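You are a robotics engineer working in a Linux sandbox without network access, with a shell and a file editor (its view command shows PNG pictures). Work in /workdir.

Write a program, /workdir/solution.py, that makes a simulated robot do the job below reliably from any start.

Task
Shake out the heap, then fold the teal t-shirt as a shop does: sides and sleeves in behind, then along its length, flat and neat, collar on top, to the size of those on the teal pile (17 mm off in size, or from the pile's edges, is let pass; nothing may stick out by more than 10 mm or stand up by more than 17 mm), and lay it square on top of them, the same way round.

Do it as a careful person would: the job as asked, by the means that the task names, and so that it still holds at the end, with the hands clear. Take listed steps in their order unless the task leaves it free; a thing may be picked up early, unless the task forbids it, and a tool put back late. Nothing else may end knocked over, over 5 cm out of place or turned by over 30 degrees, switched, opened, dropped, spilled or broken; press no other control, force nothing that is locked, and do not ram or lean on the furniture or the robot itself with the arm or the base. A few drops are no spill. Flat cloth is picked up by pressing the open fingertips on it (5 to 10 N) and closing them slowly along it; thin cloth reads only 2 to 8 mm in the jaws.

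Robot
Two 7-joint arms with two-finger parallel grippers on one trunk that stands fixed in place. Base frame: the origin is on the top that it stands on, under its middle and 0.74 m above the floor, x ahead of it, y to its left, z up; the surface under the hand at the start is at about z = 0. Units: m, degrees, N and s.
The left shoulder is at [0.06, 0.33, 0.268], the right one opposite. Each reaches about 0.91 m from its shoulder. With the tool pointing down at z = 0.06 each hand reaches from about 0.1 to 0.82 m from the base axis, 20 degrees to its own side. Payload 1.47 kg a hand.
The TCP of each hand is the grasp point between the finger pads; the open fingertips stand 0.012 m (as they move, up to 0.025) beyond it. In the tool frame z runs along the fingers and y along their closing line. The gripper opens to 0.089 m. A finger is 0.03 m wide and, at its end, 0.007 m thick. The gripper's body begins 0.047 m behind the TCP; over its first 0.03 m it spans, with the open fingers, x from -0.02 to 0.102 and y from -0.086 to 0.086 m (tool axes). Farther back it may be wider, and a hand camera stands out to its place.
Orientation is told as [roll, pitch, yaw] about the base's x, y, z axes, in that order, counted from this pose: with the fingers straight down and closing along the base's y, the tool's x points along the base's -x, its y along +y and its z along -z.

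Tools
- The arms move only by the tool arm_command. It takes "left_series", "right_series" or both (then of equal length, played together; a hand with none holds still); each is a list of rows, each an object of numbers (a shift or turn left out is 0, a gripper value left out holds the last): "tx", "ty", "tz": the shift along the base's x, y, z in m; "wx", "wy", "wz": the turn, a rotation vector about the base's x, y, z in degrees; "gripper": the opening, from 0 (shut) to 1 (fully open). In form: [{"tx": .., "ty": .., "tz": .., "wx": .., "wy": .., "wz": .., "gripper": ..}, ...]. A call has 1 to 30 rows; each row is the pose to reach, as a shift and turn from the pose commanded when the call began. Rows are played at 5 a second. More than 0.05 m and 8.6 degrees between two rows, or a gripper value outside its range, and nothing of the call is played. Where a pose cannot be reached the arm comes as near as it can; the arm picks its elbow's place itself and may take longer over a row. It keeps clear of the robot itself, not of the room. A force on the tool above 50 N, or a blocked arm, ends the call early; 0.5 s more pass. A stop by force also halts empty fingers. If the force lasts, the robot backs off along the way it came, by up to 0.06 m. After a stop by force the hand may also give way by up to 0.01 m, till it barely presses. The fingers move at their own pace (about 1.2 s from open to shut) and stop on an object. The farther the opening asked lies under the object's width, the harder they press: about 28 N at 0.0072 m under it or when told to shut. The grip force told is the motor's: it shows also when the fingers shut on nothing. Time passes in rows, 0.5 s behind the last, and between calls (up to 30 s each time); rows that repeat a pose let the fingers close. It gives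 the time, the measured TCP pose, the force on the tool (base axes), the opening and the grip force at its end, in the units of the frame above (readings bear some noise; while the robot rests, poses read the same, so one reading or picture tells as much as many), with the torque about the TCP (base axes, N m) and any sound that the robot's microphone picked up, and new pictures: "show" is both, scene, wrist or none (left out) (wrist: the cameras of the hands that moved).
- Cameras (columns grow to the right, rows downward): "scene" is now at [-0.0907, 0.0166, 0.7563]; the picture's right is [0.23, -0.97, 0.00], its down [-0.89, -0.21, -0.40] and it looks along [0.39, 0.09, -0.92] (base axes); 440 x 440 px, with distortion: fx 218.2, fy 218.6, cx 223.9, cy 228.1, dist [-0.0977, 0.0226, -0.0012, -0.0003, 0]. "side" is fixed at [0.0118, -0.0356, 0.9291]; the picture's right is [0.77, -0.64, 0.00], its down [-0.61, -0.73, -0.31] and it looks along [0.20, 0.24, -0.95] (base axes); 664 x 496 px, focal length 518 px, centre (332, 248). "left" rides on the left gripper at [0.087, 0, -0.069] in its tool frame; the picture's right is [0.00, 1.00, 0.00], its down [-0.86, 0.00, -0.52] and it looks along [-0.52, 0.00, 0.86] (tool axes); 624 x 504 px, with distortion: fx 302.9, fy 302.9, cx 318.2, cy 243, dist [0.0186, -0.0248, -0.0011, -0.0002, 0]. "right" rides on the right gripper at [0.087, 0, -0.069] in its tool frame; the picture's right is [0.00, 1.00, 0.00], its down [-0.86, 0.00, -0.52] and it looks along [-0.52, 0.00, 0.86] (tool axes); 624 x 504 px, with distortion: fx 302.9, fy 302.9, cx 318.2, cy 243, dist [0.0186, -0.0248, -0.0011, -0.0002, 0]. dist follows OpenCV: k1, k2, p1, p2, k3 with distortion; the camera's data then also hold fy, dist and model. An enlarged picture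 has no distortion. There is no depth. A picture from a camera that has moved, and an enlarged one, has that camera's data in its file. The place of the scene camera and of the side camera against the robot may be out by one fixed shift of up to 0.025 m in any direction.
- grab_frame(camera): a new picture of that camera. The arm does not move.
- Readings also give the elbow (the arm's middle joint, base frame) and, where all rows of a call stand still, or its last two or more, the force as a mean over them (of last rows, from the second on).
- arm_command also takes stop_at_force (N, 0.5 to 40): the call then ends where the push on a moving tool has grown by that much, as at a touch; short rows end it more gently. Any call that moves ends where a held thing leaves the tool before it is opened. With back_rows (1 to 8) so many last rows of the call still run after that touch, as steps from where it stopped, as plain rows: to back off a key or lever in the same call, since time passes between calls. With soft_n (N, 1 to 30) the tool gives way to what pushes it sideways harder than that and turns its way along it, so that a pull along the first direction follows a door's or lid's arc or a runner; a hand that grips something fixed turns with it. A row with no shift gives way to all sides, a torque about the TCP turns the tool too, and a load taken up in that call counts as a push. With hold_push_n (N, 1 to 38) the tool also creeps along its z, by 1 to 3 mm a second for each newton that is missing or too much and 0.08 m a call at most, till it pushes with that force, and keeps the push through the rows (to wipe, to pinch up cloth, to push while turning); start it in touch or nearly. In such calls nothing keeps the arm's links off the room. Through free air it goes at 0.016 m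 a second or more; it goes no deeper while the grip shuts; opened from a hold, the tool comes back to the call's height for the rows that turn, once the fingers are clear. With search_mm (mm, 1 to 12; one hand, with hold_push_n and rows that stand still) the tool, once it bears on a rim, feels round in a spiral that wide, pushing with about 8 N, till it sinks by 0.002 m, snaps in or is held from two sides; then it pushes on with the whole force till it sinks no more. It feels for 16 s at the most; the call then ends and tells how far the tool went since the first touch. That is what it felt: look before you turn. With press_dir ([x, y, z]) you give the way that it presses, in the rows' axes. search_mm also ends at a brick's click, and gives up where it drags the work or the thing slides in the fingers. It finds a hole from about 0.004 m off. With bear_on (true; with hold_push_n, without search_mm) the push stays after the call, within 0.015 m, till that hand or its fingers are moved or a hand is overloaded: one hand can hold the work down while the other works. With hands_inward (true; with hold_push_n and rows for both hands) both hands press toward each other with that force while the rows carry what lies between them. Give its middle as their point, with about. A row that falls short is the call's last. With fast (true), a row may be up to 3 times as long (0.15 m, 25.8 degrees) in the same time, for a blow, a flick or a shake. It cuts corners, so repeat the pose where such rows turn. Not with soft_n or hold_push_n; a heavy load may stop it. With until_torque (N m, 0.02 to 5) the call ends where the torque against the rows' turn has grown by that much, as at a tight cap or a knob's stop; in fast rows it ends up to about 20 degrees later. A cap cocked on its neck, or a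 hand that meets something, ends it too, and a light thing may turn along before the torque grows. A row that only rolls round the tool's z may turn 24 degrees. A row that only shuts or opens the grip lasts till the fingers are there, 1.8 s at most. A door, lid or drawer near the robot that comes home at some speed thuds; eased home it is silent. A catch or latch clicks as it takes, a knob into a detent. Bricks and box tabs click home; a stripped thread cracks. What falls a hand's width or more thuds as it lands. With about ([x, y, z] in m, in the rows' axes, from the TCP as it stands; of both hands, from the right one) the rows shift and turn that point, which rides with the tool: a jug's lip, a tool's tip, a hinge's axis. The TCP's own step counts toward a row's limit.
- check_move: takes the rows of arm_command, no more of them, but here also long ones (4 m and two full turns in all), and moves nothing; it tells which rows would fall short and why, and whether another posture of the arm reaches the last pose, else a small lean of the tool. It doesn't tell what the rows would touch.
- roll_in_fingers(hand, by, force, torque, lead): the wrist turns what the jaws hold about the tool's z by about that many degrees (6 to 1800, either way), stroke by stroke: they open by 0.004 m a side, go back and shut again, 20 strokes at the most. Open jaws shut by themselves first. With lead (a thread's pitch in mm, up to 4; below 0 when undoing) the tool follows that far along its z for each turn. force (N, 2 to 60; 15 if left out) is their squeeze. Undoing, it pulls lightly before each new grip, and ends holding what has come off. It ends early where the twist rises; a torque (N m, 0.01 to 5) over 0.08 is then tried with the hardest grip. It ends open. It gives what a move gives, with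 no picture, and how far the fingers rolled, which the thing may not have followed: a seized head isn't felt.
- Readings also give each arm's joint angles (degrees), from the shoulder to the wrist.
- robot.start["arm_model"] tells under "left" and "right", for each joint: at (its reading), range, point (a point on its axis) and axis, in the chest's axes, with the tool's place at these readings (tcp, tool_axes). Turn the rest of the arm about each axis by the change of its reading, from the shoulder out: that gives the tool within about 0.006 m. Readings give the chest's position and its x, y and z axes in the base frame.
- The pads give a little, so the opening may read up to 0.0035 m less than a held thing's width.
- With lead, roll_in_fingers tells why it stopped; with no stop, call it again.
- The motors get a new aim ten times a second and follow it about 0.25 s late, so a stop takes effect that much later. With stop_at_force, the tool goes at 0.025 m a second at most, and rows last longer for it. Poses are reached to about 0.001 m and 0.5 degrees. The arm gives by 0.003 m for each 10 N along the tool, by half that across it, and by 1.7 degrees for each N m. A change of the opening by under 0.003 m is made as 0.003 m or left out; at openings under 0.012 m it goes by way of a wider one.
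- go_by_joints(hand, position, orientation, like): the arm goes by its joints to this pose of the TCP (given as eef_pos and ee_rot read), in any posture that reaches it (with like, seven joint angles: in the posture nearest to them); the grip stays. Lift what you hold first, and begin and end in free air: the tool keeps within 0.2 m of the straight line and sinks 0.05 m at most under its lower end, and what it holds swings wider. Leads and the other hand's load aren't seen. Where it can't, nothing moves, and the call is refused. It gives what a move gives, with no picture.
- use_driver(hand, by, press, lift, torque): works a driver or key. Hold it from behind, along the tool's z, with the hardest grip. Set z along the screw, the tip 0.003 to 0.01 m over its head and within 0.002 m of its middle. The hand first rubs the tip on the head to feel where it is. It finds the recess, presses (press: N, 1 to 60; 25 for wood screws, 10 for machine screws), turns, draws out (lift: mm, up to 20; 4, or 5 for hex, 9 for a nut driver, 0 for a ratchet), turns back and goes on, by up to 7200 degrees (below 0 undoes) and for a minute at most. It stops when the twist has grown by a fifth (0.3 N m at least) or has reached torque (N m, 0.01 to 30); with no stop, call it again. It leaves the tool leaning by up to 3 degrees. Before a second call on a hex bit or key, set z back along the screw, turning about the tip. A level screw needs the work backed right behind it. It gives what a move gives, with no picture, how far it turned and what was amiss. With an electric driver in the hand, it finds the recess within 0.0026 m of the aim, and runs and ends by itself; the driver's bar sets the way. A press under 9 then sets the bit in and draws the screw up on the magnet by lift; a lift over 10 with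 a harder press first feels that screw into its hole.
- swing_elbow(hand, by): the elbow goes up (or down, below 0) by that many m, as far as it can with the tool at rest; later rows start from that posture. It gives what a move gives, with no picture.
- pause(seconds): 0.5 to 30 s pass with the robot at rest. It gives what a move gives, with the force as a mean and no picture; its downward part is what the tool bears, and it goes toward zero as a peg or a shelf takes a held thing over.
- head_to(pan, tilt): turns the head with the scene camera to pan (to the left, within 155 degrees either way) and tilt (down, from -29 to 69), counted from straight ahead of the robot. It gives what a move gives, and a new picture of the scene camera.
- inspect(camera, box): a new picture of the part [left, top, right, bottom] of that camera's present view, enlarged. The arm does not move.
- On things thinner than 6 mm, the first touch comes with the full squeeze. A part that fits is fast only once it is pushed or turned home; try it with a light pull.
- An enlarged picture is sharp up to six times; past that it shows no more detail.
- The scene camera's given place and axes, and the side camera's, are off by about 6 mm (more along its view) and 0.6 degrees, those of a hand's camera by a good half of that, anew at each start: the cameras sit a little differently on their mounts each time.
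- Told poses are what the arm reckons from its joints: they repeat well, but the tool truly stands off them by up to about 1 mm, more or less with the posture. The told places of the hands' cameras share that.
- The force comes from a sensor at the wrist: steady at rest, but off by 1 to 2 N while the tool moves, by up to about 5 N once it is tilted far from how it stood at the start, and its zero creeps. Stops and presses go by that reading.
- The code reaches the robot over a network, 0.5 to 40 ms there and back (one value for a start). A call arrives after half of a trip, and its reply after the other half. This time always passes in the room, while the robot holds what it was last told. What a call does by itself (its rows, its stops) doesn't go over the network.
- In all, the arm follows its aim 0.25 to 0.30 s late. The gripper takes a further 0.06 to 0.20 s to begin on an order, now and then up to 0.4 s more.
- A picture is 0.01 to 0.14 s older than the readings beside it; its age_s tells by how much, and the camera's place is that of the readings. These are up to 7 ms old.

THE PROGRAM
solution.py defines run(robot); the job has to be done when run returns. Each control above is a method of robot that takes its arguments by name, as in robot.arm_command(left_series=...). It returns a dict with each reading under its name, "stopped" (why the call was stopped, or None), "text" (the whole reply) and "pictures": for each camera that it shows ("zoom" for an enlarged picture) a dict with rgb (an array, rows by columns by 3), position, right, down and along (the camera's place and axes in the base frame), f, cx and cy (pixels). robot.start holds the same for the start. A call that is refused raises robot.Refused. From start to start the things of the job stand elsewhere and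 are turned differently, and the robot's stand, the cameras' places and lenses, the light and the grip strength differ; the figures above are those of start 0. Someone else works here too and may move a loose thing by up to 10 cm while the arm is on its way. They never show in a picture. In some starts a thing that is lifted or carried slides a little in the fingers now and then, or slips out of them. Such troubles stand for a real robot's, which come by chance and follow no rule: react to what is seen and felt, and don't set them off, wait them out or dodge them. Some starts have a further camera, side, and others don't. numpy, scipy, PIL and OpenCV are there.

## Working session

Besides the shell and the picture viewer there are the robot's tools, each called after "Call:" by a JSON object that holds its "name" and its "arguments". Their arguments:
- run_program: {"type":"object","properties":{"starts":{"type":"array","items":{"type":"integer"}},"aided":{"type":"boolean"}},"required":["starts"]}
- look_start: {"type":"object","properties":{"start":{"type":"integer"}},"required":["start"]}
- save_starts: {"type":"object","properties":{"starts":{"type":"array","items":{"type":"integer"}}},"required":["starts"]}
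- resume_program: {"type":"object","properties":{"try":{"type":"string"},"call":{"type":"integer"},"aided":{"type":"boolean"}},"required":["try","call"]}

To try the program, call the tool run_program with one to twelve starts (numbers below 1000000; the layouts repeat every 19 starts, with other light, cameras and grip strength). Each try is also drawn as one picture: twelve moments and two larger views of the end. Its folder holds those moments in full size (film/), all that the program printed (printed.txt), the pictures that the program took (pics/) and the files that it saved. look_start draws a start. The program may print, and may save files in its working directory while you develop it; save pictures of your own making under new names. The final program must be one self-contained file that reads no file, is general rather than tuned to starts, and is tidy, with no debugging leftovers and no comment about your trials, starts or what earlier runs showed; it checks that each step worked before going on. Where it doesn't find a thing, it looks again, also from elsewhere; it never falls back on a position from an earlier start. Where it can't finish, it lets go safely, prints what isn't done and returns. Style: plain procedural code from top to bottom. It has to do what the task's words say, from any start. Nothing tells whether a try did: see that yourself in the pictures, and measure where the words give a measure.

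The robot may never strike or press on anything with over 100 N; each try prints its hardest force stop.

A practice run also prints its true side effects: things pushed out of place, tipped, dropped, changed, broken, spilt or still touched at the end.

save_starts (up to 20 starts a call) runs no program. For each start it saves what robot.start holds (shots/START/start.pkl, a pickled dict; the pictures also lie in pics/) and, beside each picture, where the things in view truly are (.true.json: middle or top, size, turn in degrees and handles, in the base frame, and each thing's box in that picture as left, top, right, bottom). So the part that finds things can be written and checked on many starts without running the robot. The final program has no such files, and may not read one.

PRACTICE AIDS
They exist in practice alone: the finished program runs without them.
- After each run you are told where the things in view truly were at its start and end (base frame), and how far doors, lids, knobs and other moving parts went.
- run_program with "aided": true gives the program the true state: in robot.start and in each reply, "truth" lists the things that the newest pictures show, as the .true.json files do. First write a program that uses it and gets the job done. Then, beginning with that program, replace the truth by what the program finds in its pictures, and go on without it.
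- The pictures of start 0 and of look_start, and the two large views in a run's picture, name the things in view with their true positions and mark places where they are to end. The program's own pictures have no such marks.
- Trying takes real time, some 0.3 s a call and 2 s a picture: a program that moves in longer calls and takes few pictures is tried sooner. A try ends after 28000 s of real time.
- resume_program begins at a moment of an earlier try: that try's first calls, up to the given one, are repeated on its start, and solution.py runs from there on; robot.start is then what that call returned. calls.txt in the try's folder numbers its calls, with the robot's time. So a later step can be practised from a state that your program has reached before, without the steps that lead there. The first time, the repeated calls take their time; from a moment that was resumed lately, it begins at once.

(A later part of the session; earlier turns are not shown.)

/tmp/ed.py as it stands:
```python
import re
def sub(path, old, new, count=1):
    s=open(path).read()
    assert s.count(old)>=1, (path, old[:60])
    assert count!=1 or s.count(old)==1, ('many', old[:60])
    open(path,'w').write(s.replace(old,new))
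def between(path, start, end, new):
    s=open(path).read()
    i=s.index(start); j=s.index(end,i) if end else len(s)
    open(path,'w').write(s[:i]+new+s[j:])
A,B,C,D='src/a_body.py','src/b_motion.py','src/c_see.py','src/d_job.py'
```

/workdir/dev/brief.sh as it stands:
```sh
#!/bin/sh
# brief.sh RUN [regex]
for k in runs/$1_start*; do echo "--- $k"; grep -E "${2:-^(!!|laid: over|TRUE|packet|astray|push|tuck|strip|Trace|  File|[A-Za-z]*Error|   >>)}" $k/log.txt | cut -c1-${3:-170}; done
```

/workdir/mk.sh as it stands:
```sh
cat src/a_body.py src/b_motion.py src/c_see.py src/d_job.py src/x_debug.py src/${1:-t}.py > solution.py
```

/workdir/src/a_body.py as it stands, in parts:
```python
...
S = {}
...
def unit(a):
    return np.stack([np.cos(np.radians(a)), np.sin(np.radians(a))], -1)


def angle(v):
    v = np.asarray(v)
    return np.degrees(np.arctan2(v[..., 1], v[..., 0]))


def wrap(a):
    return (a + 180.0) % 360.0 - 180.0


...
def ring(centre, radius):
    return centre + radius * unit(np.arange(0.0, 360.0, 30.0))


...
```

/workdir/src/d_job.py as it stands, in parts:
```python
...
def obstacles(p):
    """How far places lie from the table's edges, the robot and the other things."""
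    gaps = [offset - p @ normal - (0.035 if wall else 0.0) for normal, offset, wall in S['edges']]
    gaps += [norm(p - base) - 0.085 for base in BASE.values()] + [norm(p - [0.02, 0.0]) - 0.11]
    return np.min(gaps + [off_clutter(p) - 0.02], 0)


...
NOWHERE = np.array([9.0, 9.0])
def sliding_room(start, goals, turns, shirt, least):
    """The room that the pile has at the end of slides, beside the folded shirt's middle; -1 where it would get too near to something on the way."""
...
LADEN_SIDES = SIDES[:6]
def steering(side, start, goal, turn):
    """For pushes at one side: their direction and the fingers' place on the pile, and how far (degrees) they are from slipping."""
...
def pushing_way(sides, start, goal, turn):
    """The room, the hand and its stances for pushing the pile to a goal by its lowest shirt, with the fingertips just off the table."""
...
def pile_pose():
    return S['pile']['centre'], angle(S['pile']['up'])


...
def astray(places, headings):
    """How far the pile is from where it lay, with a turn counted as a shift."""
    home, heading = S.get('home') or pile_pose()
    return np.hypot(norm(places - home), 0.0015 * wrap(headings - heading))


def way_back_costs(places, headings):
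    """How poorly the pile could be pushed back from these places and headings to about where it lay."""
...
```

```bash
cd /workdir; sed -n 741,1060p src/d_job.py; cat dev/e5.py; cat dev/fake.py
```

```text
    return max(options, key=lambda option: option[0])[1:]


def pushing_way(sides, start, goal, turn):
    """The room, the hand and its stances for pushing the pile to a goal by its lowest shirt, with the fingertips just off the table."""
    centres, headings = slide(*start, goal, turn, 9)
    options = [(-1.0, -1.0, None, None)]
    for side in sides:
        n, spot, margin = steering(side, start, goal, turn)
        if margin > -6:
            room, h, V = shoving(centres + spot[0] * unit(headings) + spot[1] * unit(headings + 90), headings + angle(n), 0.003,
                                 (10.0, 6.0, 13.0), (180.0, 0.0) if sides is SIDES else (180.0,))
            room = min(room, 0.002 * margin + 0.007)
            options.append((min(room, ENOUGH) + 3e-4 * min(margin, 15), room, h, V))
    return max(options, key=lambda option: option[0])[1:]


def pile_pose():
    return S['pile']['centre'], angle(S['pile']['up'])


def free_slides(places, turns, shirt):
    """Those of some places, with some turns, to which the pile can slide without meeting anything, and its room there."""
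    places = places[(on_table(places) > 0.1) & (np.min([norm(places - base) for base in BASE.values()], 0) < 0.6)]
    places, turns = np.repeat(places, len(turns), 0), np.tile(turns, len(places))
    rooms = sliding_room(pile_pose(), places, turns, shirt, 0.008)
    return places[rooms > -1], turns[rooms > -1], rooms[rooms > -1]


def astray(places, headings):
    """How far the pile is from where it lay, with a turn counted as a shift."""
    home, heading = S.get('home') or pile_pose()
    return np.hypot(norm(places - home), 0.0015 * wrap(headings - heading))


def way_back_costs(places, headings):
    """How poorly the pile could be pushed back from these places and headings to about where it lay."""
    home, heading = S.get('home') or pile_pose()
    costs = np.full(len(places), 0.1)
    for goal, end in itertools.product([home, *ring(home, 0.022)[::2]], heading + np.array([0, 10, -10])):
        free = sliding_room((places, headings), goal, wrap(end - headings), NOWHERE, 0.008) > -1
        for side in LADEN_SIDES:
            margins = steering(side, (places, headings), goal, wrap(end - headings))[2]
            cost = np.where(free & (margins > 0), 0.3 * astray(goal, end) + 8e-4 * np.maximum(12 - margins, 0), 0.1)
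            if (cost < costs).any() and all(pushing_way([side], (goal + 0.05 * unit(end + angle(side) + skew), end), goal, 0.0)[0] > 0.002 for skew in (-10, 10)):
                costs = np.minimum(costs, cost)
    return costs


def landing(fold, e, length):
    """The nearest place, and the turn, at which both hands can lay the shirt on the pile, and from which it can be pushed back.
    Where no single push leads to such a place, one in the open."""
    start = centre, heading = pile_pose()
    places, turns, rooms = free_slides(grid(centre, 0.5, 0.02), np.arange(-60.0, 61.0, 10.0), fold + length / 2 * e)
    reach = np.array([norm(places + k * length / 2 * unit(heading + turns) - base) for k in (1, -1) for base in BASE.values()])
    fit = np.flatnonzero((rooms > 0.015) & (reach.max(0) < 0.82) & (reach.min(0) > 0.17))
    efforts = 0.04 * norm(places[fit] - centre) + 5e-5 * np.abs(turns[fit]) + way_back_costs(places[fit], heading + turns[fit])
    best = -0.5, None
    for effort, k in sorted(zip(efforts, fit)):
        if 0.02 - effort < best[0] + 0.001:
            break
        room = min(pushing_way(SIDES, start, places[k], turns[k])[0] + 0.008, 0.02)
        if room > 0.01 and room - effort > best[0]:
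            room = min(room, carrying_way(fold, e, length, places[k], unit(heading + turns[k]), True)[0])
            if room > 0.004 and room - effort > best[0]:
                best = room - effort, k
    if best[1] is not None:
        return places[best[1]], turns[best[1]]
    for k in np.argsort(reach.max(0) + 0.003 * np.abs(turns) - np.minimum(rooms, 0.06)):
        if norm(places[k] - centre) > 0.05 and pushing_way(SIDES, start, places[k], turns[k])[0] > 0.002:
            return places[k], turns[k]
    raise Halt('the pile cannot be brought within reach')


def shove(robot, h, way, felt):
    """Follows a pushing way. Over so many of its first stances the hand goes slowly, and eases off where it meets more than a light thing."""
    travel(robot, {h: raised(way[0], 0.11), OTHER[h]: resting(OTHER[h])}, FULL)
    S['seen'] = None
    glide(robot, {h: raised(way[0], 0.05)})
    forward, k = unit(angle(way[1, :2] - way[0, :2]) + way[:, 3] - way[0, 3]), 0
    for _ in range(4):
        try:
            past_slips(robot, *[{h: V, 'step': 0.02} for V in way[k:max(felt, k + 1)]], stop_at_force=10.0)
            past_slips(robot, *[{h: V} for V in way[max(felt, k + 1):]], step=0.03)
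            break
        except Halt:
            if S['aim'][h][2] > way[0, 2] + 0.005:
                break
            way, k = raised(way, 0.0005), min(norm(way[:, :2] - S['aim'][h][:2]).argmin() + 1, len(way) - 1)
            glide(robot, {h: S['aim'][h] - np.r_[0.005 * forward[k], 0, 0, 0, 0]})
    clear = S['aim'][h] - np.r_[0.015 * forward[norm(way[:, :2] - S['aim'][h][:2]).argmin()], 0, 0, 0, 0]
    past_slips(robot, {h: clear}, {h: raised(clear, 0.11)})


def push_pile(robot, sides, goal, turn):
    """Pushes the pile toward a goal and looks where it has come to lie. With the shirt on top it goes briskly, or the shirt would creep."""
    room, h, way = pushing_way(sides, pile_pose(), goal, turn)
    log('push', h, round(room, 3), np.round(goal, 3), round(turn), np.round(way[1], 3).tolist(), S['last']['time'])  #dbg
    S.setdefault('home', pile_pose())
    shove(robot, h, way, len(way) if sides is SIDES else 2)
    find_pile(robot, [S['aim'][h][:2] + 0.145 * normed(S['aim'][h][4:])])


def fetch_pile(robot):
    """Brings the pile within reach of both hands, if it is not."""
    _, o = see_shirt(robot, 'packet', z=0.012)
    fold, e, length, width = packet(o, S['e'])
    log('packet', round(length, 3), round(width, 3), 'fill', round(area(o) / length / width, 3), round(angle(e), 1))  #dbg
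    if not -0.036 < length - S['pile']['length'] < 0.008 or abs(width - S['pile']['width']) > 0.028:
        raise Spoilt('the folded shirt is not of the pile\'s size')
    find_pile(robot, [S['pile']['centre']])
    S['packet'] = fold, e, length
    for _ in range(4):
        if carrying_way(fold, e, length, S['pile']['centre'], S['pile']['up'])[0] > 0.004:
            return gauge_pile(robot)
        push_pile(robot, SIDES, *landing(fold, e, length))
    raise Halt('the pile does not come within reach')


def carry(robot):
    """Lifts the folded shirt by its fold and lays it on the pile, collar first, which turns it face up."""
    fold, e, length = S['packet']
    room, ways = carrying_way(fold, e, length, S['pile']['centre'], S['pile']['up'])
    log('carry', round(room, 3), {h: (np.round(V[0], 3).tolist(), np.round(V[-1], 3).tolist()) for h, V in ways.items()})  #dbg
    if room < -0.003:
        raise Halt('the pile is out of reach')
    legs = [dict(zip(ways, pair)) for pair in zip(*ways.values())]
    pinch(robot, legs[0], {h: e for h in HANDS}, P['cgap'], push=P['cpush'], least=0.0045)
    S['piled'] = True
    glide(robot, *legs[1:-len(LAY)], step=0.035, turn=7.0)
    past_slips(robot, *legs[-len(LAY):-1], step=0.03)
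    tell('down')  #dbg
    past_slips(robot, dict(legs[-2], gap=0.03, rows=4), dict(legs[-1], rows=3), {h: raised(V, HOVER) for h, V in legs[-1].items()})


def put_back(robot):
    """Pushes the pile back to where it lay, if it has been moved."""
    for _ in range(4):
        start = centre, heading = pile_pose()
        log('astray', round(astray(*start), 3), np.round(centre - S.get('home', start)[0], 3), round(wrap(heading - S.get('home', start)[1])))  #dbg
        if astray(*start) < 0.035:
            return
        home, home_heading = S['home']
        places, turns, _ = free_slides(grid(home, 0.2, 0.01), wrap(home_heading - heading) + np.arange(-30.0, 31.0, 5.0), NOWHERE)
        margins = np.array([steering(side, start, places, turns)[2] for side in LADEN_SIDES])
        misses = astray(places, heading + turns)
        fit = (margins > -2) & (misses < astray(*start) - 0.01)
        for i, k in np.argwhere(fit)[np.argsort((misses + 0.02 * (misses > 0.027) - 0.002 * np.minimum(margins, 11))[fit])][:500]:
            if pushing_way([LADEN_SIDES[i]], start, places[k], turns[k])[0] > 0.002:
                push_pile(robot, [LADEN_SIDES[i]], places[k], turns[k])
                break
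        else:
            break
    if astray(*pile_pose()) > 0.045:
        raise Halt('the pile is not back in its place')


def on_top(way):
    """The hand and its stances for following a way over the folded shirt, leaning as little as may be."""
    room, ways = share_out([way], spins=[(0.0, 90.0)], leans=STEADY_LEAN)
    if room < 0:
        raise Halt('the pile is out of reach')
    return next(iter(ways.items()))


def bumps(G, H, limit):
    """The places where cloth stands higher than a limit, the highest first."""
    H, spots = H.copy(), []
    while H.max() > limit and len(spots) < 9:
        spots.append(G[np.unravel_index(H.argmax(), H.shape)])
        H[norm(G - spots[-1]) < 0.04] = 0
    return np.array(spots)


def pat(robot, points, z, along):
    """Presses the cloth down at these places, as deep as takes a light push at the first."""
    h, spots = on_top(np.array([[*p, z, along, 0, 0] for p in points]))
    travel(robot, {h: raised(spots[0], 0.07), OTHER[h]: resting(OTHER[h])}, P['pat_gap'])
    S['seen'] = None
    press(robot, {h: spots[0]}, P['pat_push'], 2.5)
    spots[:, 2] = S['aim'][h][2]
    legs = [leg for V in spots for leg in ({h: raised(V, 0.065)}, {h: raised(V, 0.02)}, {h: V, 'rows': 2}, {h: raised(V, 0.065)})]
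    past_slips(robot, *legs[3:])


EDGES = np.array([180, 90, -90, 0])       # from the collar's direction: the fold, the two sides and the collar
RIM_UNSEEN = 0.012       # heights are not told this near to the cloth's outline


def beyond_pile(points):
    """How far places lie beyond each of the pile's four edges."""
    pile = S['pile']
    return (points - pile['centre']) @ unit(angle(pile['up']) + EDGES).T - np.array([pile[key] for key in ('length', 'width', 'width', 'length')]) / 2


def see_laid(robot):
    """The outline of the shirt on the pile, how far each of its points lies beyond the pile's four edges, and its heights over the pile."""
    pile = S['pile']
    pics, G, H = relief(robot, pile['view'], pile['centre'], pile['top'], pile['top'] + 0.07, 'piled')
    found = patches(opened(np.all([sample(pic, tealness(pic), G, pile['top'] + 0.02) > 0.06 for pic in pics], 0), 5), G)
    H = blur(H - pile['top'], 5) * ~grown(~filled(found[0], G), 25) if found else 0 * H
    outline(pics[0], G, H)  #dbg
    if np.sum(H > 0.016) < 15000:
        raise Spoilt('the shirt does not lie on the pile')
    over = beyond_pile(found[0])
    log('laid: over', np.round(over.max(0), 3), 'top', round(H.max(), 3), S['last']['time'])  #dbg
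    measure(robot)  #dbg
    return found[0], over, G, H


def tuck(robot, o, over):
    """Pushes the cloth in where it hangs over. It springs back, so the shut fingers go well past the pile's edge."""
    worst, outs = over[:, :3].max(1), unit(angle(S['pile']['up']) + EDGES[over[:, :3].argmax(1)])
    for _ in range(3):
        k = worst.argmax()
        if worst[k] < 0.005:
            break
        spot = o[k] + ((o[norm(o - o[k]) < 0.035].mean(0) - o[k]) @ left_of(outs[k])) * left_of(outs[k])
        h, way = on_top(np.array([[*(spot + far * outs[k]), S['pile']['top'] + 0.011, angle(outs[k]) + 90, 0, 0] for far in (0.03, -min(2.2 * worst[k], 0.04))]))
        log('tuck', h, round(worst[k], 3), np.round(way[1], 3).tolist())  #dbg
        travel(robot, {h: raised(way[0], 0.07), OTHER[h]: resting(OTHER[h])}, 0.006)
        past_slips(robot, {h: way[0]}, {h: way[1], 'step': 0.012}, {h: way[1], 'rows': 2}, {h: way[0], 'step': 0.025}, {h: raised(way[0], 0.07)})
        worst[norm(o - o[k]) < 0.06] = 0


def neaten(robot):
    """Pats the shirt flat on the pile and pushes in what hangs over; then makes sure that it lies square."""
    pats = tucks = 0
    while True:
        o, over, G, H = see_laid(robot)
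        if over.max() > 0.035:
            break
        if tucks < 3 and over[:, :3].max() > (0.009 if tucks else 0.007):
            tuck(robot, o, over)
            tucks += 1
        elif pats < 3 and H.max() > (0.042 if pats else 0.038):
            pat(robot, bumps(G, H, 0.036), S['pile']['top'] + 0.02, angle(S['pile']['up']))
            pats += 1
        else:
            break
    short = -beyond_pile(G[H > 0.008]).max(0) - RIM_UNSEEN
    log('short', np.round(short, 3))  #dbg
    if over.max() > 0.013 or short.max() > 0.02 or H.max() > 0.048:
        raise Spoilt('the shirt does not lie square and flat on the pile')


def take_off(robot):
    """Takes what lies on the pile back to the work place."""
    pile = S['pile']
    _, G, H = relief(robot, pile['view'], pile['centre'], pile['top'], pile['top'] + 0.1, 'piled')
    cloth = (blur(H - pile['top'], 5) > 0.012) & (off_pile(G) < -0.015)
    if cloth.sum() > 1500:
        spot = G[np.unravel_index(blur(cloth, 20).argmax(), cloth.shape)]
        h, way = on_top(np.array([[*spot, pile['top'] + 0.018, angle(pile['up']), 0, 0]]))
        pinch(robot, {h: way[0]}, {h: normed(pile['centre'] - spot)}, 0.04, push=6.0)
        lay_aside(robot, h)
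    S['piled'] = False
    find_pile(robot, [pile['centre']])


def make_room(robot):
    """Undoes what an earlier attempt has done to the pile, and chooses the work place."""
    if S['piled']:
        take_off(robot)
    put_back(robot)
    S['place'] = work_place()


def holds(h):
    return opening(h) > 0.001 and S['last'][h + '_grasp_force'] > 10


def let_go(robot):
    """Sets down what the hands hold, opens them and takes them to rest. Tells whether the shirt had been lifted."""
    take_reading(S['last'], HANDS)
    aloft = [h for h in HANDS if holds(h) and S['aim'][h][2] > 0.12]
    for attempt in range(5):
        try:
            if aloft and attempt == 0:
                lay_aside(robot, aloft[0])
            if aloft and attempt == 1:
                past_slips(robot, {h: raised(S['aim'][h], 0.1 - S['aim'][h][2]) for h in aloft})
            grip(robot, HANDS, 0.04)
            past_slips(robot, {h: raised(V, np.clip(0.12 - V[2], 0.004, 0.07)) for h, V in S['aim'].items()})
            travel(robot, {h: resting(h) for h in HANDS}, FULL)
            break
        except (Halt, robot.Refused):
            take_reading(S['last'], HANDS)
    S['seen'] = None
    return bool(aloft)


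STEPS = (survey, make_room, spread, lay_by_hem, check_open, fold_first_side, fold_second_side, fold_length, fetch_pile, carry, neaten, put_back)
SETBACKS = 16


def work(robot):
    S.clear()
    S.update(aim={}, model=robot.start['arm_model'], chest=robot.start['chest position'], edges=[], seen=None, drift=dict.fromkeys(HANDS, 0.0),
             fit=dict.fromkeys(HANDS, 0.0), mount={}, likely=[], pile={}, piled=False)
    take_reading(robot.start, HANDS)
    k = setbacks = 0
    while k < len(STEPS) and setbacks < P.get('tries', SETBACKS):
        try:
            log('==', STEPS[k].__name__, S['last']['time'])  #dbg
            trouble(robot, STEPS[k], setbacks)  #dbg
            STEPS[k](robot)
            k += 1
        except (Halt, Spoilt, robot.Refused) as why:
            log('!!', type(why).__name__, str(why)[:80])  #dbg
            setbacks += 1
            if let_go(robot) or isinstance(why, Spoilt):
                k = min(k, STEPS.index(make_room))
            elif STEPS[k] is carry:
                k += 1 if S['piled'] else -1
    travel(robot, {h: resting(h) for h in HANDS}, FULL)
    measure(robot, True)  #dbg
import numpy as np, pickle, sys, time
g={}; exec(open('/workdir/solution.py').read(),g); globals().update(g); g['log']=lambda *a:0
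np.set_printoptions(precision=3,suppress=True)
EA=[(unit(a),o,w) for a,o,w in ((0.,.72,'back'),(180.,.08,False),(-90.,.46,'end'))]
EB=[(unit(a),o,w) for a,o,w in ((45,1.05,'end'),(135,.41,'back'),(-135,.35,False),(-45,.4,False))]
PILES={0:((.129,.545),-15),3:((.089,.508),-5),9:((.147,.539),19),10:((.14,.526),-6),11:((.098,.528),-27),12:((.135,.53),0),14:((.134,.551),-4),15:((.132,.504),6),16:((.104,.534),31),5:((.044,.517),0),6:((.094,.557),-8),13:((.097,.555),16),17:((.198,.565),2),18:((.119,.527),-28),
 1:((.264,-.012),154),2:((.222,-.096),149),4:((.273,-.025),145),7:((.219,-.092),155),8:((.258,-.039),120)}
def setup(k):
    c,a=PILES[k]; A=c[1]>.3; S.pop('home',0)
    S['edges']=EA if A else EB; S['sign']=-1 if A else 1
    S['pile']=dict(centre=np.array(c),up=unit(float(a)),length=.229,width=.189,top=.034)
    S['clutter']=norm(ROOM-[.28,.79])-.08 if A else np.ones(ROOM.shape[:2])
    return (np.array([.41,0]),unit(180.)) if A else (np.array([.49,.272]),unit(-10.))
if __name__=='__main__':
  for k in map(int,sys.argv[1:]):
    fold,e=setup(k); t=time.time(); c,a=pile_pose()
    r0=carrying_way(fold,e,.214,c,unit(a))[0]
    if r0>0.004: print(k,'in reach %.3f'%r0); continue
    try: goal,turn=landing(fold,e,.214)
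    except Halt as w: print(k,w); continue
    t=time.time()-t; r=carrying_way(fold,e,.214,goal,unit(a+turn))[0]
    f=pushing_way(SIDES,(c,a),goal,turn); S['home']=c,a; S['pile'].update(centre=goal,up=unit(a+turn)); out=[]
    def push(robot,sides,to,by):
        out.append((sides,(to-c).round(3),round(a+turn+by-a),'room %.3f margin %d'%(pushing_way(sides,pile_pose(),to,by)[0],steering(sides[0],pile_pose(),to,by)[2]),'lean %d'%norm(pushing_way(sides,pile_pose(),to,by)[2][0,4:]+1e-6)))
        S['pile'].update(centre=to,up=unit(pile_pose()[1]+by))
    g['push_pile']=push; t2=time.time(); put_back(None)
    print(k,goal,turn,'carry %.3f'%r,'fwd %.3f'%f[0],'lean %d'%norm(f[2][0,4:]+1e-6),[round(float(steering(s,(c,a),goal,turn)[2])) for s in ((-1,0),(-1,1))],*out,'%.1fs %.1fs'%(t,time.time()-t2))
"""Stand-in robot with a flat painted world: catches Python errors and shows the planned room for each step."""
import pickle, json, glob, numpy as np, os, sys, cv2, time
from scipy.spatial.transform import Rotation as Rot
sys.path.insert(0,'/workdir/dev'); import geo
DOWN=np.diag([-1.,1,-1]); CELL=0.002; O=np.array([-0.5,-0.7]); N=900
W=np.stack(np.meshgrid(O[0]+CELL*np.arange(N),O[1]+CELL*np.arange(N)),-1)
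def poly(P): return cv2.fillPoly(np.zeros((N,N),'u1'),[np.round((np.array(P)-O)/CELL).astype('i4')],1)>0
NOISE=cv2.GaussianBlur(np.random.RandomState(0).randn(N,N).astype('f4'),(0,0),0.8)*0.1+1
PILE=cv2.imread('/workdir/runs/017_start12/m02_rpile.png')[:,:321,::-1]
class Fake:
    class Refused(Exception): pass
    def __init__(s,k,g):
        s.g=g; s.start=pickle.load(open(f'/workdir/shots/{k}/start.pkl','rb')); s.r=dict(s.start); s.t=0; s.lines=[]; s.calls=0
        for f in glob.glob(f'/workdir/shots/{k}/pics/*.true.json'):
            d=json.load(open(f)); d=d if isinstance(d,list) else d['things']
            for t in d:
                if t['name']=='teal t-shirt': s.tee=t
                if t['name'].startswith('folded') and t['centre'][2]>.02: s.pile=t
        if not hasattr(s,'pile'): s.pile=dict(centre=[0.12,0.52],yaw=-100)
        a,b=np.array(s.tee['own_corners'])[2:,:2]; s.line(a,b,0.02); s.ontop=None
    def line(s,a,b,x=0):
        u=(b-a)/np.linalg.norm(b-a); d=np.array([-u[1],u[0]]); a=a-x*u; b=b+x*u; m=(a+b)/2
        s.mask=poly([a+.02*d,m+.08*d,b+.02*d,b-.02*d,m-.08*d,a-.02*d])
    def shirt(s,m,e,flap):
        d=np.array([-e[1],e[0]])
        H=[(0,.16),(.26,.162),(.25,.215 if flap else .195),(.33,.25 if flap else .205)]+([] if flap else [(.387,.13),(.432,.05),(.415,0.01)])
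        s.mask=poly([m+a*e+b*d for a,b in H]+[m+a*e-b*d for a,b in H[::-1]])
        s.lines=[(m+.228*e+k*.05*d,m+.287*e+k*.16*d) for k in(1,-1)] if flap else []
    def fold(s,p,q):
        u=(q-p)/np.linalg.norm(q-p); c=(p+q)/2; t=(W-c)@u
        M=((W-2*t[...,None]*u-O)/CELL).astype('f4')
        s.mask=(t>0)&(s.mask|(cv2.remap(s.mask.astype('u1'),M[...,0],M[...,1],cv2.INTER_NEAREST)>0))
    def rep(s):
        s.calls+=1; s.r=dict(s.r,time=round(s.t,1),text='',stopped=None)
        for h in('left','right'):
            V=s.g['stance_of'](h,*s.pose(h)); s.r[h+'_elbow']=s.g['limbs'](h,V)[0][11]
        return s.r
    def pose(s,h): return np.array(s.r[h+'_eef_pos']),Rot.from_euler('xyz',s.r[h+'_ee_rot'],degrees=True).as_matrix()@DOWN
    def arm_command(s,fast=False,**kw):
        s.r=dict(s.r); g=s.g; path={}
        for h in('left','right'):
            rows=kw.get(h+'_series'); p,R0=s.pose(h)
            if not rows: path[h]=g['stance_of'](h,p,R0)[None]; continue
            assert len(rows)<=30
            a=np.array([[r.get(k,0) for k in('tx','ty','tz','wx','wy','wz')] for r in rows]); b=np.vstack([np.zeros(6),a]); m=3 if fast else 1
            assert np.linalg.norm(np.diff(b[:,:3],axis=0),axis=1).max()<=0.05*m,('step',np.linalg.norm(np.diff(b[:,:3],axis=0),axis=1).max())
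            R=Rot.from_rotvec(b[:,3:],degrees=True); assert np.degrees((R[1:]*R[:-1].inv()).magnitude()).max()<=8.6*m,'turn'
            path[h]=np.array([g['stance_of'](h,p+a[i,:3],R[i+1].as_matrix()@R0) for i in range(len(a))])
            q=np.array(s.r[h+'_joint angles'])
            for i in range(len(a)):
                for _ in range(3): q=q+g['joint_step'](h,q,p+a[i,:3],R[i+1].as_matrix()@R0)
            s.r[h+'_joint angles']=list(q)
            s.r[h+'_eef_pos']=list(p+a[-1,:3])
            s.r[h+'_ee_rot']=list((R[-1]*Rot.from_euler('xyz',s.r[h+'_ee_rot'],degrees=True)).as_euler('xyz',degrees=True))
            for r in rows:
                if 'gripper' in r: s.r[h+'_finger_gap']=max(r['gripper']*.089,.0035 if s.ontop is None else .005)
            n=len(rows)
        room=[g['slack'](h,path[h]).min() for h in path]+[g['apart'](*(g['limbs'](h,path[h])[0] for h in path)).min()]
        if min(room)<0.003: g['log']('      ROOM',np.round(room,3),s.t,[f.name for f in __import__('traceback').extract_stack()[-7:-2]])
        v=np.subtract(s.r['left_eef_pos'],s.r['right_eef_pos']); T=max(np.linalg.norm(v)-.45,0)*100*(s.r['left_finger_gap']<.01)*(s.r['right_finger_gap']<.01)
        for h,k in(('left',-1),('right',1)):
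            s.r[h+'_wrist_force']=k*T*v/np.linalg.norm(v)+[0,0,max(0,(.032 if s.ontop and s.r[h+'_finger_gap']>.08 else .005)-path[h][-1,2])*1800]
        if s.r['left_finger_gap']<.01 or s.r['right_finger_gap']<.01: s.held={h:path[h][-1] for h in path if s.r[h+'_finger_gap']<.01}
        s.t+=n*.2+.5
        return s.rep()
    def go_by_joints(s,hand,position,orientation,like=None):
        s.r=dict(s.r); s.r[hand+'_eef_pos']=position; s.r[hand+'_ee_rot']=orientation; s.r[hand+'_joint angles']=like; s.t+=3; return s.rep()
    def swing_elbow(s,hand,by):
        s.r=dict(s.r); q=np.array(s.r[hand+'_joint angles']); q[2]*=0.25
        for _ in range(30): q[[0,1,3,4,5,6]]+=s.g['joint_step'](hand,q,*s.pose(hand),[0,1,3,4,5,6])
        s.r[hand+'_joint angles']=list(q); s.t+=1.2; return s.rep()
    def grab_frame(s,camera):
        g=s.g; p,R=s.pose(camera); A=g['CAMERA_AXES']@R.T; eye=p+R@g['CAMERA']
        v,u=np.indices((504,624)); ray=((u-318)/303)[...,None]*A[0]+((v-243)/303)[...,None]*A[1]+A[2]
        def at(z): return eye[:2]+ray[...,:2]*((z-eye[2])/np.minimum(ray[...,2],-1e-3))[...,None]
        def look(im,z): M=((at(z)-O)/CELL).astype('f4'); return cv2.remap(im.astype('f4'),M[...,0],M[...,1],cv2.INTER_LINEAR)
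        tex=np.where(s.mask[...,None],[50,95,110],[160,125,85]).astype('u1')
        for a,b in s.lines: cv2.line(tex,*[tuple(map(int,np.round((x-O)/CELL))) for x in(a,b)],(35,70,80),1)
        rgb=look(tex*NOISE[...,None],0.003)
        up=g['unit'](s.pile['yaw']+90); Q=at(.036)-s.pile['centre'][:2]; a,b=Q@up,Q@g['left_of'](up)
        pile=cv2.remap(PILE,(166-b*1050).astype('f4'),(158-a*1020).astype('f4'),cv2.INTER_LINEAR)
        rgb=np.where(((abs(a)<.11)&(abs(b)<.09))[...,None],pile,rgb)
        return dict(pictures={camera:dict(rgb=rgb.clip(0,255).astype('u1'),position=eye,right=A[0],down=A[1],along=A[2],f=303.,cx=318.,cy=243.)})
    def head_to(s,**k): return dict(s.rep(),pictures=s.start['pictures'])
def main(k,sign):
    os.makedirs('/tmp/fk%d'%k,exist_ok=True); os.chdir('/tmp/fk%d'%k); os.system('rm -f *')
    g={}; exec(compile(open('/workdir/solution.py').read(),'/workdir/solution.py','exec'),g); F=Fake(k,g); old=dict(g)
    g['vary']=lambda k:(old['vary'](k),g['P'].update(v=int(os.environ.get('V',0))))
    faces=[sign<0,sign>0,sign>0]
    g['note_mount']=lambda h,pic:g['S']['mount'].update({h:np.zeros(3)})
    g['front_shows']=lambda *a:faces.pop(0)
    g['table_edges']=lambda *a:[(g['unit'](a),o,w) for a,o,w in(((0,.72,'back'),(180,.08,False),(-90,.46,'end')) if F.tee['centre'][0]<.3 else((45,1.05,'end'),(135,.41,'back'),(-135,.35,False),(-45,.4,False)))]
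    def lay(robot):
        old['spread'](robot); e=g['S']['e']; c=sum(V[:2] for V in F.held.values())/2; F.shirt(c-.28*e,e,True); F.lines=[]
    def see(robot,name='',**k):
        if name=='turned': F.line(*[V[:2] for V in F.held.values()],0.01)
        return old['see_shirt'](robot,name,**k)
    def drag(robot,sides,goal,turn):
        F.pile=dict(centre=goal,yaw=g['angle'](g['S']['pile']['up'])+turn*.8-90); old['push_pile'](robot,sides,goal,turn)
    def hem(robot):
        old['lay_by_hem'](robot); e=g['S']['e']; F.shirt(sum(V[:2] for V in F.held.values())/2-.02*e,e,False)
    def turn(robot,folds,**k):
        ok=old['turn_over'](robot,folds,**k)
        if ok and F.lines: F.shirt(F.m,F.e,False)
        elif ok: F.fold(*folds[0][:2])
        return ok
    def look(robot,points,height,hands=g['HANDS'],sway=0.0):
        if len(hands)==1:
            (V,)=F.held.values(); c=g['middle'](points); F.line(V[:2],V[:2]+(c-V[:2])*1.08)
        return old['look_from_above'](robot,points,height,hands,sway)
    def carry(robot):
        F.ontop=True; old['carry'](robot); F.mask[:]=False; g['S']['top']-=.03
    laid=[(.012,.03),(0,.045),(0,.03)]
    def see_laid(robot):
        pile=g['S']['pile']; _,G,H=g['relief'](robot,pile['view'],pile['centre'],.04,.06,'piled'); d,top=laid.pop(0)
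        rim=g['through'](np.array([(1,1),(1,-1),(-1,-1),(-1,1),(1,1)])*[.1145+d,.0945+d],.002); o=pile['centre']+rim[:,:1]*pile['up']+rim[:,1:]*g['left_of'](pile['up'])
        return o,(o-pile['centre'])@g['unit'](g['angle'](pile['up'])+g['EDGES']).T-[.1145,.0945,.0945,.1145],G,(top+.001*np.random.rand(*H.shape))*(g['off_pile'](G)<-.015)
    g.update(see_laid=see_laid,lay_by_hem=hem,spread=lay,see_shirt=see,push_pile=drag,turn_over=turn,look_from_above=look,carry=carry)
    t=time.process_time(); g['run'](F); print(open('log.txt').read(),'calls',F.calls,'cpu',time.process_time()-t)
if __name__=='__main__': main(int(sys.argv[1]),int(sys.argv[2]))
```

```bash
cd /workdir; timeout 560 python3 dev/e5.py 0 3 5 6 11 15 18 2>&1 | cut -c1-330
```

```text
0 [0.489 0.325] -10.0 carry 0.025 fwd 0.010 lean 9 [9, 1] ([(1, -1)], array([0.02, 0.01]), 15, 'room 0.004 margin 6', 'lean 13') 8.3s 2.4s
3 [0.489 0.328] -20.0 carry 0.025 fwd 0.005 lean 9 [11, -1] ([(1, -1)], array([0.02, 0.02]), 25, 'room 0.006 margin 5', 'lean 13') ([(1, 0)], array([-0.01,  0.01]), -35, 'room 0.014 margin 9', 'lean 12') 6.1s 3.7s
5 [0.484 0.317] -30.0 carry 0.019 fwd 0.006 lean 10 [11, -1] ([(1, 0)], array([0.  , 0.01]), 15, 'room 0.003 margin 1', 'lean 5') 5.5s 0.9s
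6 [0.494 0.337] -20.0 carry 0.017 fwd 0.009 lean 9 [9, 1] ([(1, -1)], array([0.01, 0.01]), 20, 'room 0.005 margin 5', 'lean 13') 8.5s 2.9s
Traceback (most recent call last):
  File "/workdir/dev/e5.py", line 26, in <module>
    g['push_pile']=push; t2=time.time(); put_back(None)
                                         ~~~~~~~~^^^^^^
  File "<string>", line 1696, in put_back
Halt: the pile is not back in its place
```

```bash
cd /workdir; sh dev/brief.sh 036 '^push|astray|^pile|TRUE final' 170 | cut -c1-190 | head -90; diff <(sed -n '/^def landing/,/^def shove/p' src_036/d_job.py) /dev/null | cut -c3- | head -50
```

```text
--- runs/036_start38
pile {'centre': [0.134, 0.547], 'up': [0.969, -0.247], 'length': 0.225, 'width': 0.184, 'top': 0.04} -14.3
pile {'centre': [0.133, 0.548], 'up': [0.97, -0.245], 'length': 0.228, 'width': 0.19, 'top': 0.034} -14.2
push left 0.023 [0.433 0.348] 0 [0.055, 0.654, -0.009, 120.834, 5.125, -8.587] 183.3
pile {'centre': [0.431, 0.352], 'up': [0.974, -0.227], 'length': 0.226, 'width': 0.184, 'top': 0.034} -13.1
astray 0.357 [ 0.298 -0.197] 1
push left 0.006 [0.133 0.548] 0 [0.56, 0.285, -0.009, -13.155, -9.738, 2.276] 296.1
pile {'centre': [0.139, 0.522], 'up': [0.993, -0.122], 'length': 0.233, 'width': 0.177, 'top': 0.063} -7.0
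astray 0.029 [ 0.005 -0.026] 7
TRUE final mid [-4.  1.] [[-107, -77], [99, -102], [119, 71], [-92, 94]] top 0.075 pile seen off [ 7. -5.] -9.0
--- runs/036_start39
pile {'centre': [0.262, -0.013], 'up': [-0.904, 0.427], 'length': 0.223, 'width': 0.179, 'top': 0.04} 154.7
pile {'centre': [0.262, -0.013], 'up': [-0.905, 0.426], 'length': 0.229, 'width': 0.183, 'top': 0.032} 154.8
astray 0.0 [0. 0.] 0
TRUE final mid [-5. -4.] [[-91, 89], [-103, -85], [109, -95], [103, 79]] top 0.075 pile seen off [1. 2.] 0.7
--- runs/036_start41
pile {'centre': [0.091, 0.513], 'up': [0.998, -0.068], 'length': 0.23, 'width': 0.183, 'top': 0.04} -3.9
pile {'centre': [0.089, 0.508], 'up': [0.997, -0.071], 'length': 0.228, 'width': 0.19, 'top': 0.034} -4.1
push left 0.003 [0.469 0.268] -40 [-0.007, 0.599, -0.009, 130.902, 6.548, -7.558] 213.8
pile {'centre': [0.387, 0.26], 'up': [0.188, -0.982], 'length': 0.226, 'width': 0.187, 'top': 0.034} -79.2
push right 0.013 [0.467 0.32 ] 40 [0.275, 0.203, -0.009, 10.848, 9.821, 1.882] 248.2
pile {'centre': [0.463, 0.321], 'up': [0.835, -0.551], 'length': 0.228, 'width': 0.18, 'top': 0.034} -33.4
astray 0.421 [ 0.374 -0.187] -29
push left 0.006 [0.089 0.508] 30 [0.576, 0.237, -0.009, -33.356, -8.353, 5.498] 331.8
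pile {'centre': [0.088, 0.486], 'up': [0.998, -0.056], 'length': 0.235, 'width': 0.186, 'top': 0.064} -3.2
astray 0.022 [-0.001 -0.022] 1
TRUE final mid [-11.  -2.] [[-112, -83], [111, -84], [107, 84], [-104, 87]] top 0.073 pile seen off [ 0. -7.] -0.2
--- runs/036_start42
pile {'centre': [0.272, -0.028], 'up': [-0.821, 0.57], 'length': 0.222, 'width': 0.178, 'top': 0.04} 145.2
pile {'centre': [0.271, -0.029], 'up': [-0.822, 0.57], 'length': 0.227, 'width': 0.182, 'top': 0.033} 145.2
astray 0.0 [0. 0.] 0
TRUE final mid [-4.  6.] [[-104, 89], [-92, -80], [113, -78], [110, 88]] top 0.078 pile seen off [-1.  4.] 0.3
--- runs/036_start43
pile {'centre': [0.048, 0.514], 'up': [1.0, 0.011], 'length': 0.223, 'width': 0.192, 'top': 0.04} 0.6
pile {'centre': [0.048, 0.51], 'up': [1.0, 0.01], 'length': 0.228, 'width': 0.192, 'top': 0.034} 0.6
--- runs/036_start45
pile {'centre': [0.221, -0.097], 'up': [-0.91, 0.414], 'length': 0.224, 'width': 0.18, 'top': 0.04} 155.5
--- runs/036_start46
pile {'centre': [0.257, -0.042], 'up': [-0.506, 0.862], 'length': 0.223, 'width': 0.179, 'top': 0.04} 120.4
pile {'centre': [0.256, -0.044], 'up': [-0.504, 0.864], 'length': 0.227, 'width': 0.181, 'top': 0.034} 120.2
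astray 0.0 [0. 0.] 0
TRUE final mid [-5.  2.] [[-94, -92], [118, -87], [100, 82], [-97, 87]] top 0.074 pile seen off [-3.  4.] 0.3
--- runs/036_start48
pile {'centre': [0.141, 0.531], 'up': [0.996, -0.089], 'length': 0.224, 'width': 0.188, 'top': 0.04} -5.1
pile {'centre': [0.141, 0.528], 'up': [0.996, -0.086], 'length': 0.231, 'width': 0.192, 'top': 0.033} -4.9
push left 0.016 [0.461 0.308] -30 [0.045, 0.621, -0.009, 130.073, 6.438, -7.652] 207.9
pile {'centre': [0.459, 0.314], 'up': [0.846, -0.534], 'length': 0.229, 'width': 0.187, 'top': 0.033} -32.3
astray 0.386 [ 0.319 -0.214] -27
push left 0.014 [0.141 0.528] 30 [0.566, 0.218, -0.009, -32.271, -8.455, 5.339] 316.0
pile {'centre': [0.145, 0.511], 'up': [-0.997, -0.073], 'length': 0.233, 'width': 0.197, 'top': 0.064} -175.8
astray 0.257 [ 0.005 -0.017] -171
push left 0.011 [0.241 0.448] -50 [0.035, 0.59, -0.009, 139.193, 7.569, -6.535] 334.1
pile {'centre': [0.252, 0.455], 'up': [-0.823, 0.568], 'length': 0.229, 'width': 0.196, 'top': 0.064} 145.4
astray 0.262 [ 0.111 -0.073] 150
push left 0.008 [0.181 0.488] -10 [0.377, 0.386, -0.009, -34.638, -8.228, 5.684] 351.8
pile {'centre': [0.184, 0.486], 'up': [-0.713, 0.701], 'length': 0.229, 'width': 0.197, 'top': 0.064} 135.5
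astray 0.219 [ 0.043 -0.043] 140
push right 0.007 [0.161 0.508] -10 [0.267, 0.368, -0.009, -44.484, -7.134, 7.007] 368.9
pile {'centre': [0.156, 0.506], 'up': [-0.671, 0.741], 'length': 0.225, 'width': 0.199, 'top': 0.064} 132.1
astray 0.207 [ 0.015 -0.023] 137
push left 0.034 [0.201 0.448] -20 [0.076, 0.623, -0.009, 132.147, 6.71, -7.414] 393.8
pile {'centre': [0.201, 0.453], 'up': [-0.47, 0.883], 'length': 0.224, 'width': 0.202, 'top': 0.064} 118.0
astray 0.208 [ 0.06  -0.075] 123
push right 0.009 [0.181 0.508] 0 [0.252, 0.322, -0.009, -61.971, -4.699, 8.827] 409.8
pile {'centre': [0.169, 0.507], 'up': [-0.563, 0.826], 'length': 0.226, 'width': 0.198, 'top': 0.064} 124.3
astray 0.197 [ 0.028 -0.021] 129
push left 0.025 [0.181 0.488] -10 [0.119, 0.643, -0.009, 124.295, 5.635, -8.261] 428.8
pile {'centre': [0.182, 0.495], 'up': [-0.492, 0.871], 'length': 0.224, 'width': 0.2, 'top': 0.064} 119.5
astray 0.194 [ 0.041 -0.033] 124
push left 0.025 [0.201 0.468] -10 [0.124, 0.623, -0.009, 119.456, 4.918, -8.707] 443.3
pile {'centre': [0.202, 0.474], 'up': [-0.406, 0.914], 'length': 0.223, 'width': 0.198, 'top': 0.064} 113.9
astray 0.196 [ 0.061 -0.054] 119
push left 0.03 [0.201 0.468] 0 [0.241, 0.6, -0.009, 68.944, -3.593, -9.332] 462.9
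pile {'centre': [0.202, 0.474], 'up': [-0.407, 0.914], 'length': 0.223, 'width': 0.199, 'top': 0.064} 114.0
astray 0.196 [ 0.061 -0.054] 119
push left 0.032 [0.201 0.468] 0 [0.241, 0.6, -0.009, 69.004, -3.583, -9.336] 477.4
pile {'centre': [0.202, 0.474], 'up': [-0.407, 0.913], 'length': 0.223, 'width': 0.198, 'top': 0.064} 114.0
astray 0.196 [ 0.061 -0.055] 119
push left 0.032 [0.201 0.468] 0 [0.241, 0.6, -0.009, 69.025, -3.58, -9.337] 490.4
pile {'centre': [0.202, 0.473], 'up': [-0.407, 0.913], 'length': 0.222, 'width': 0.198, 'top': 0.064} 114.0
astray 0.196 [ 0.061 -0.055] 119
push left 0.034 [0.201 0.468] 0 [0.241, 0.599, -0.009, 69.023, -3.58, -9.337] 503.6
pile {'centre': [0.201, 0.473], 'up': [-0.406, 0.914], 'length': 0.223, 'width': 0.198, 'top': 0.064} 114.0
astray 0.196 [ 0.06  -0.055] 119
push left 0.026 [0.201 0.468] 0 [0.24, 0.599, -0.009, 68.973, -3.588, -9.334] 520.7
pile {'centre': [0.201, 0.473], 'up': [-0.407, 0.913], 'length': 0.222, 'width': 0.199, 'top': 0.064} 114.0
astray 0.196 [ 0.06  -0.055] 119
push left 0.028 [0.201 0.468] 0 [0.241, 0.599, -0.009, 69.029, -3.579, -9.338] 533.5
pile {'centre': [0.202, 0.473], 'up': [-0.406, 0.914], 'length': 0.223, 'width': 0.199, 'top': 0.064} 114.0
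astray 0.196 [ 0.061 -0.055] 119
23d0
def landing(fold, e, length):
    """The nearest place, and the turn, at which both hands can lay the shirt on the pile, and from which it can be pushed back."""
    start = centre, heading = pile_pose()
    best = carrying_way(fold, e, length, centre, unit(heading))[0] + 0.012, centre, 0.0
    if best[0] > 0.016:
        return best[1:]
    places, turns, rooms = free_slides(centre, fold + length / 2 * e)
    reach = np.array([norm(places + k * length / 2 * unit(heading + turns) - base) for k in (1, -1) for base in BASE.values()])
    back = np.max([steering(side, (places, heading + turns), centre, -turns)[2] for side in LADEN_SIDES], 0)
    fit = (rooms > 0.015) & (reach.max(0) < 0.82) & (reach.min(0) > 0.17) & (back > 0)
    efforts = 0.06 * norm(places - centre) + 1e-4 * np.abs(turns) - 3e-4 * np.minimum(back, 8)
    for k in np.flatnonzero(fit)[np.argsort(efforts[fit])]:
        if 0.02 - efforts[k] < best[0]:
            break
        room = pushing_way(SIDES, start, places[k], turns[k])[0]
        if room > 0.002:
            room = min(room, pushing_way(LADEN_SIDES, (places[k], heading + turns[k]), centre, -turns[k])[0])
            score = min(carrying_way(fold, e, length, places[k], unit(heading + turns[k]), True)[0], room + 0.008, 0.02) - efforts[k]
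            best = max(best, (score, places[k], turns[k]), key=lambda option: option[0])
    return best[1:]


def shove(robot, h, way, felt):
```

```bash
cd /workdir; python3 - <<'E'
exec(open('/tmp/ed.py').read())
between(D,'def way_back_costs','def landing','''def way_back_costs(places, headings):
    """How poorly the pile could be pushed back from these places and headings to about where it lay."""
    home, heading = S.get('home') or pile_pose()
    costs = np.full(len(places), 0.1)
    for goal, end in itertools.product([home, *ring(home, 0.022)[::2]], heading + np.array([0, 10, -10])):
        free = sliding_room((places, headings), goal, wrap(end - headings), NOWHERE, 0.008) > -1
        for side in LADEN_SIDES:
            n, spot, margins = steering(side, (places, headings), goal, wrap(end - headings))
            camera = spot - 0.165 * n
            behind = obstacles(places + camera[:, :1] * unit(headings) + camera[:, 1:] * unit(headings + 90)) > -0.004
            cost = np.where(free & behind & (margins > 0), 0.3 * astray(goal, end) + 8e-4 * np.maximum(12 - margins, 0), 0.1)
            if (cost < costs).any() and all(pushing_way([side], (goal + 0.05 * unit(end + angle(side) + skew), end), goal, 0.0)[0] > 0.002 for skew in (-10, 10)):
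                costs = np.minimum(costs, cost)
    return costs


''')
E
sh mk.sh; (timeout 560 python3 dev/e5.py 0 3 5 6 9 10 12 2>&1 | cut -c1-330 > /tmp/o1 &  timeout 560 python3 dev/e5.py 13 14 15 16 17 18 11 2>&1 | cut -c1-330 > /tmp/o2; wait); cat /tmp/o1 /tmp/o2
```

```text
0 [0.469 0.245] -40.0 carry 0.014 fwd 0.008 lean 13 [14, -4] ([(1, 0)], array([0., 0.]), 0, 'room 0.028 margin 13', 'lean 10') 11.2s 0.4s
3 [0.469 0.248] -40.0 carry 0.014 fwd 0.006 lean 9 [11, -1] ([(1, 0)], array([0., 0.]), 0, 'room 0.011 margin 10', 'lean 13') 5.5s 0.3s
5 [0.464 0.297] -40.0 carry 0.011 fwd 0.002 lean 10 [12, -2] ([(1, 0)], array([0., 0.]), 5, 'room 0.008 margin 9', 'lean 12') 5.2s 0.3s
6 [0.474 0.277] -40.0 carry 0.014 fwd 0.006 lean 13 [12, -2] ([(1, 0)], array([0., 0.]), 0, 'room 0.024 margin 11', 'lean 10') 10.6s 0.4s
9 [0.447 0.299] -40.0 carry 0.021 fwd 0.011 lean 13 [-18, 6] ([(1, -1)], array([0., 0.]), 0, 'room 0.024 margin 12', 'lean 10') 3.2s 0.5s
10 [0.44  0.326] -10.0 carry 0.019 fwd 0.012 lean 9 [-3, 12] ([(1, -1)], array([0.01, 0.  ]), 10, 'room 0.003 margin 10', 'lean 13') 8.9s 0.5s
12 [0.415 0.35 ] -10.0 carry 0.014 fwd 0.009 lean 13 [-8, 15] ([(1, -1)], array([0.01, 0.  ]), 5, 'room 0.003 margin 12', 'lean 13') 4.6s 0.5s
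13 [0.457 0.335] -30.0 carry 0.017 fwd 0.011 lean 10 [-12, 11] ([(1, -1)], array([0., 0.]), 0, 'room 0.003 margin 11', 'lean 13') 2.2s 0.5s
14 [0.434 0.331] -10.0 carry 0.016 fwd 0.015 lean 9 [-7, 14] ([(1, -1)], array([0., 0.]), 10, 'room 0.004 margin 12', 'lean 13') 4.6s 0.5s
15 [0.472 0.284] -50.0 carry 0.014 fwd 0.014 lean 10 [6, 4] ([(1, 0)], array([0., 0.]), 0, 'room 0.019 margin 6', 'lean 9') 4.1s 0.4s
16 [0.484 0.294] -60.0 carry 0.024 fwd 0.008 lean 13 [-13, 7] ([(1, -1)], array([0.  , 0.01]), 0, 'room 0.021 margin 9', 'lean 10') 4.4s 0.4s
17 [0.418 0.345] -10.0 carry 0.015 fwd 0.017 lean 10 [-22, 8] ([(1, -1)], array([0., 0.]), 0, 'room 0.030 margin 11', 'lean 10') 3.4s 0.6s
18 [0.439 0.247] 0.0 carry 0.025 fwd 0.009 lean 9 [7, 3] ([(1, 0)], array([0.01, 0.01]), 5, 'room 0.002 margin 2', 'lean 12') 11.3s 1.0s
11 [0.438 0.288] 0.0 carry 0.008 fwd 0.003 lean 9 [12, -2] ([(1, 0)], array([0.02, 0.01]), 5, 'room 0.002 margin 6', 'lean 12') 10.0s 0.9s
```

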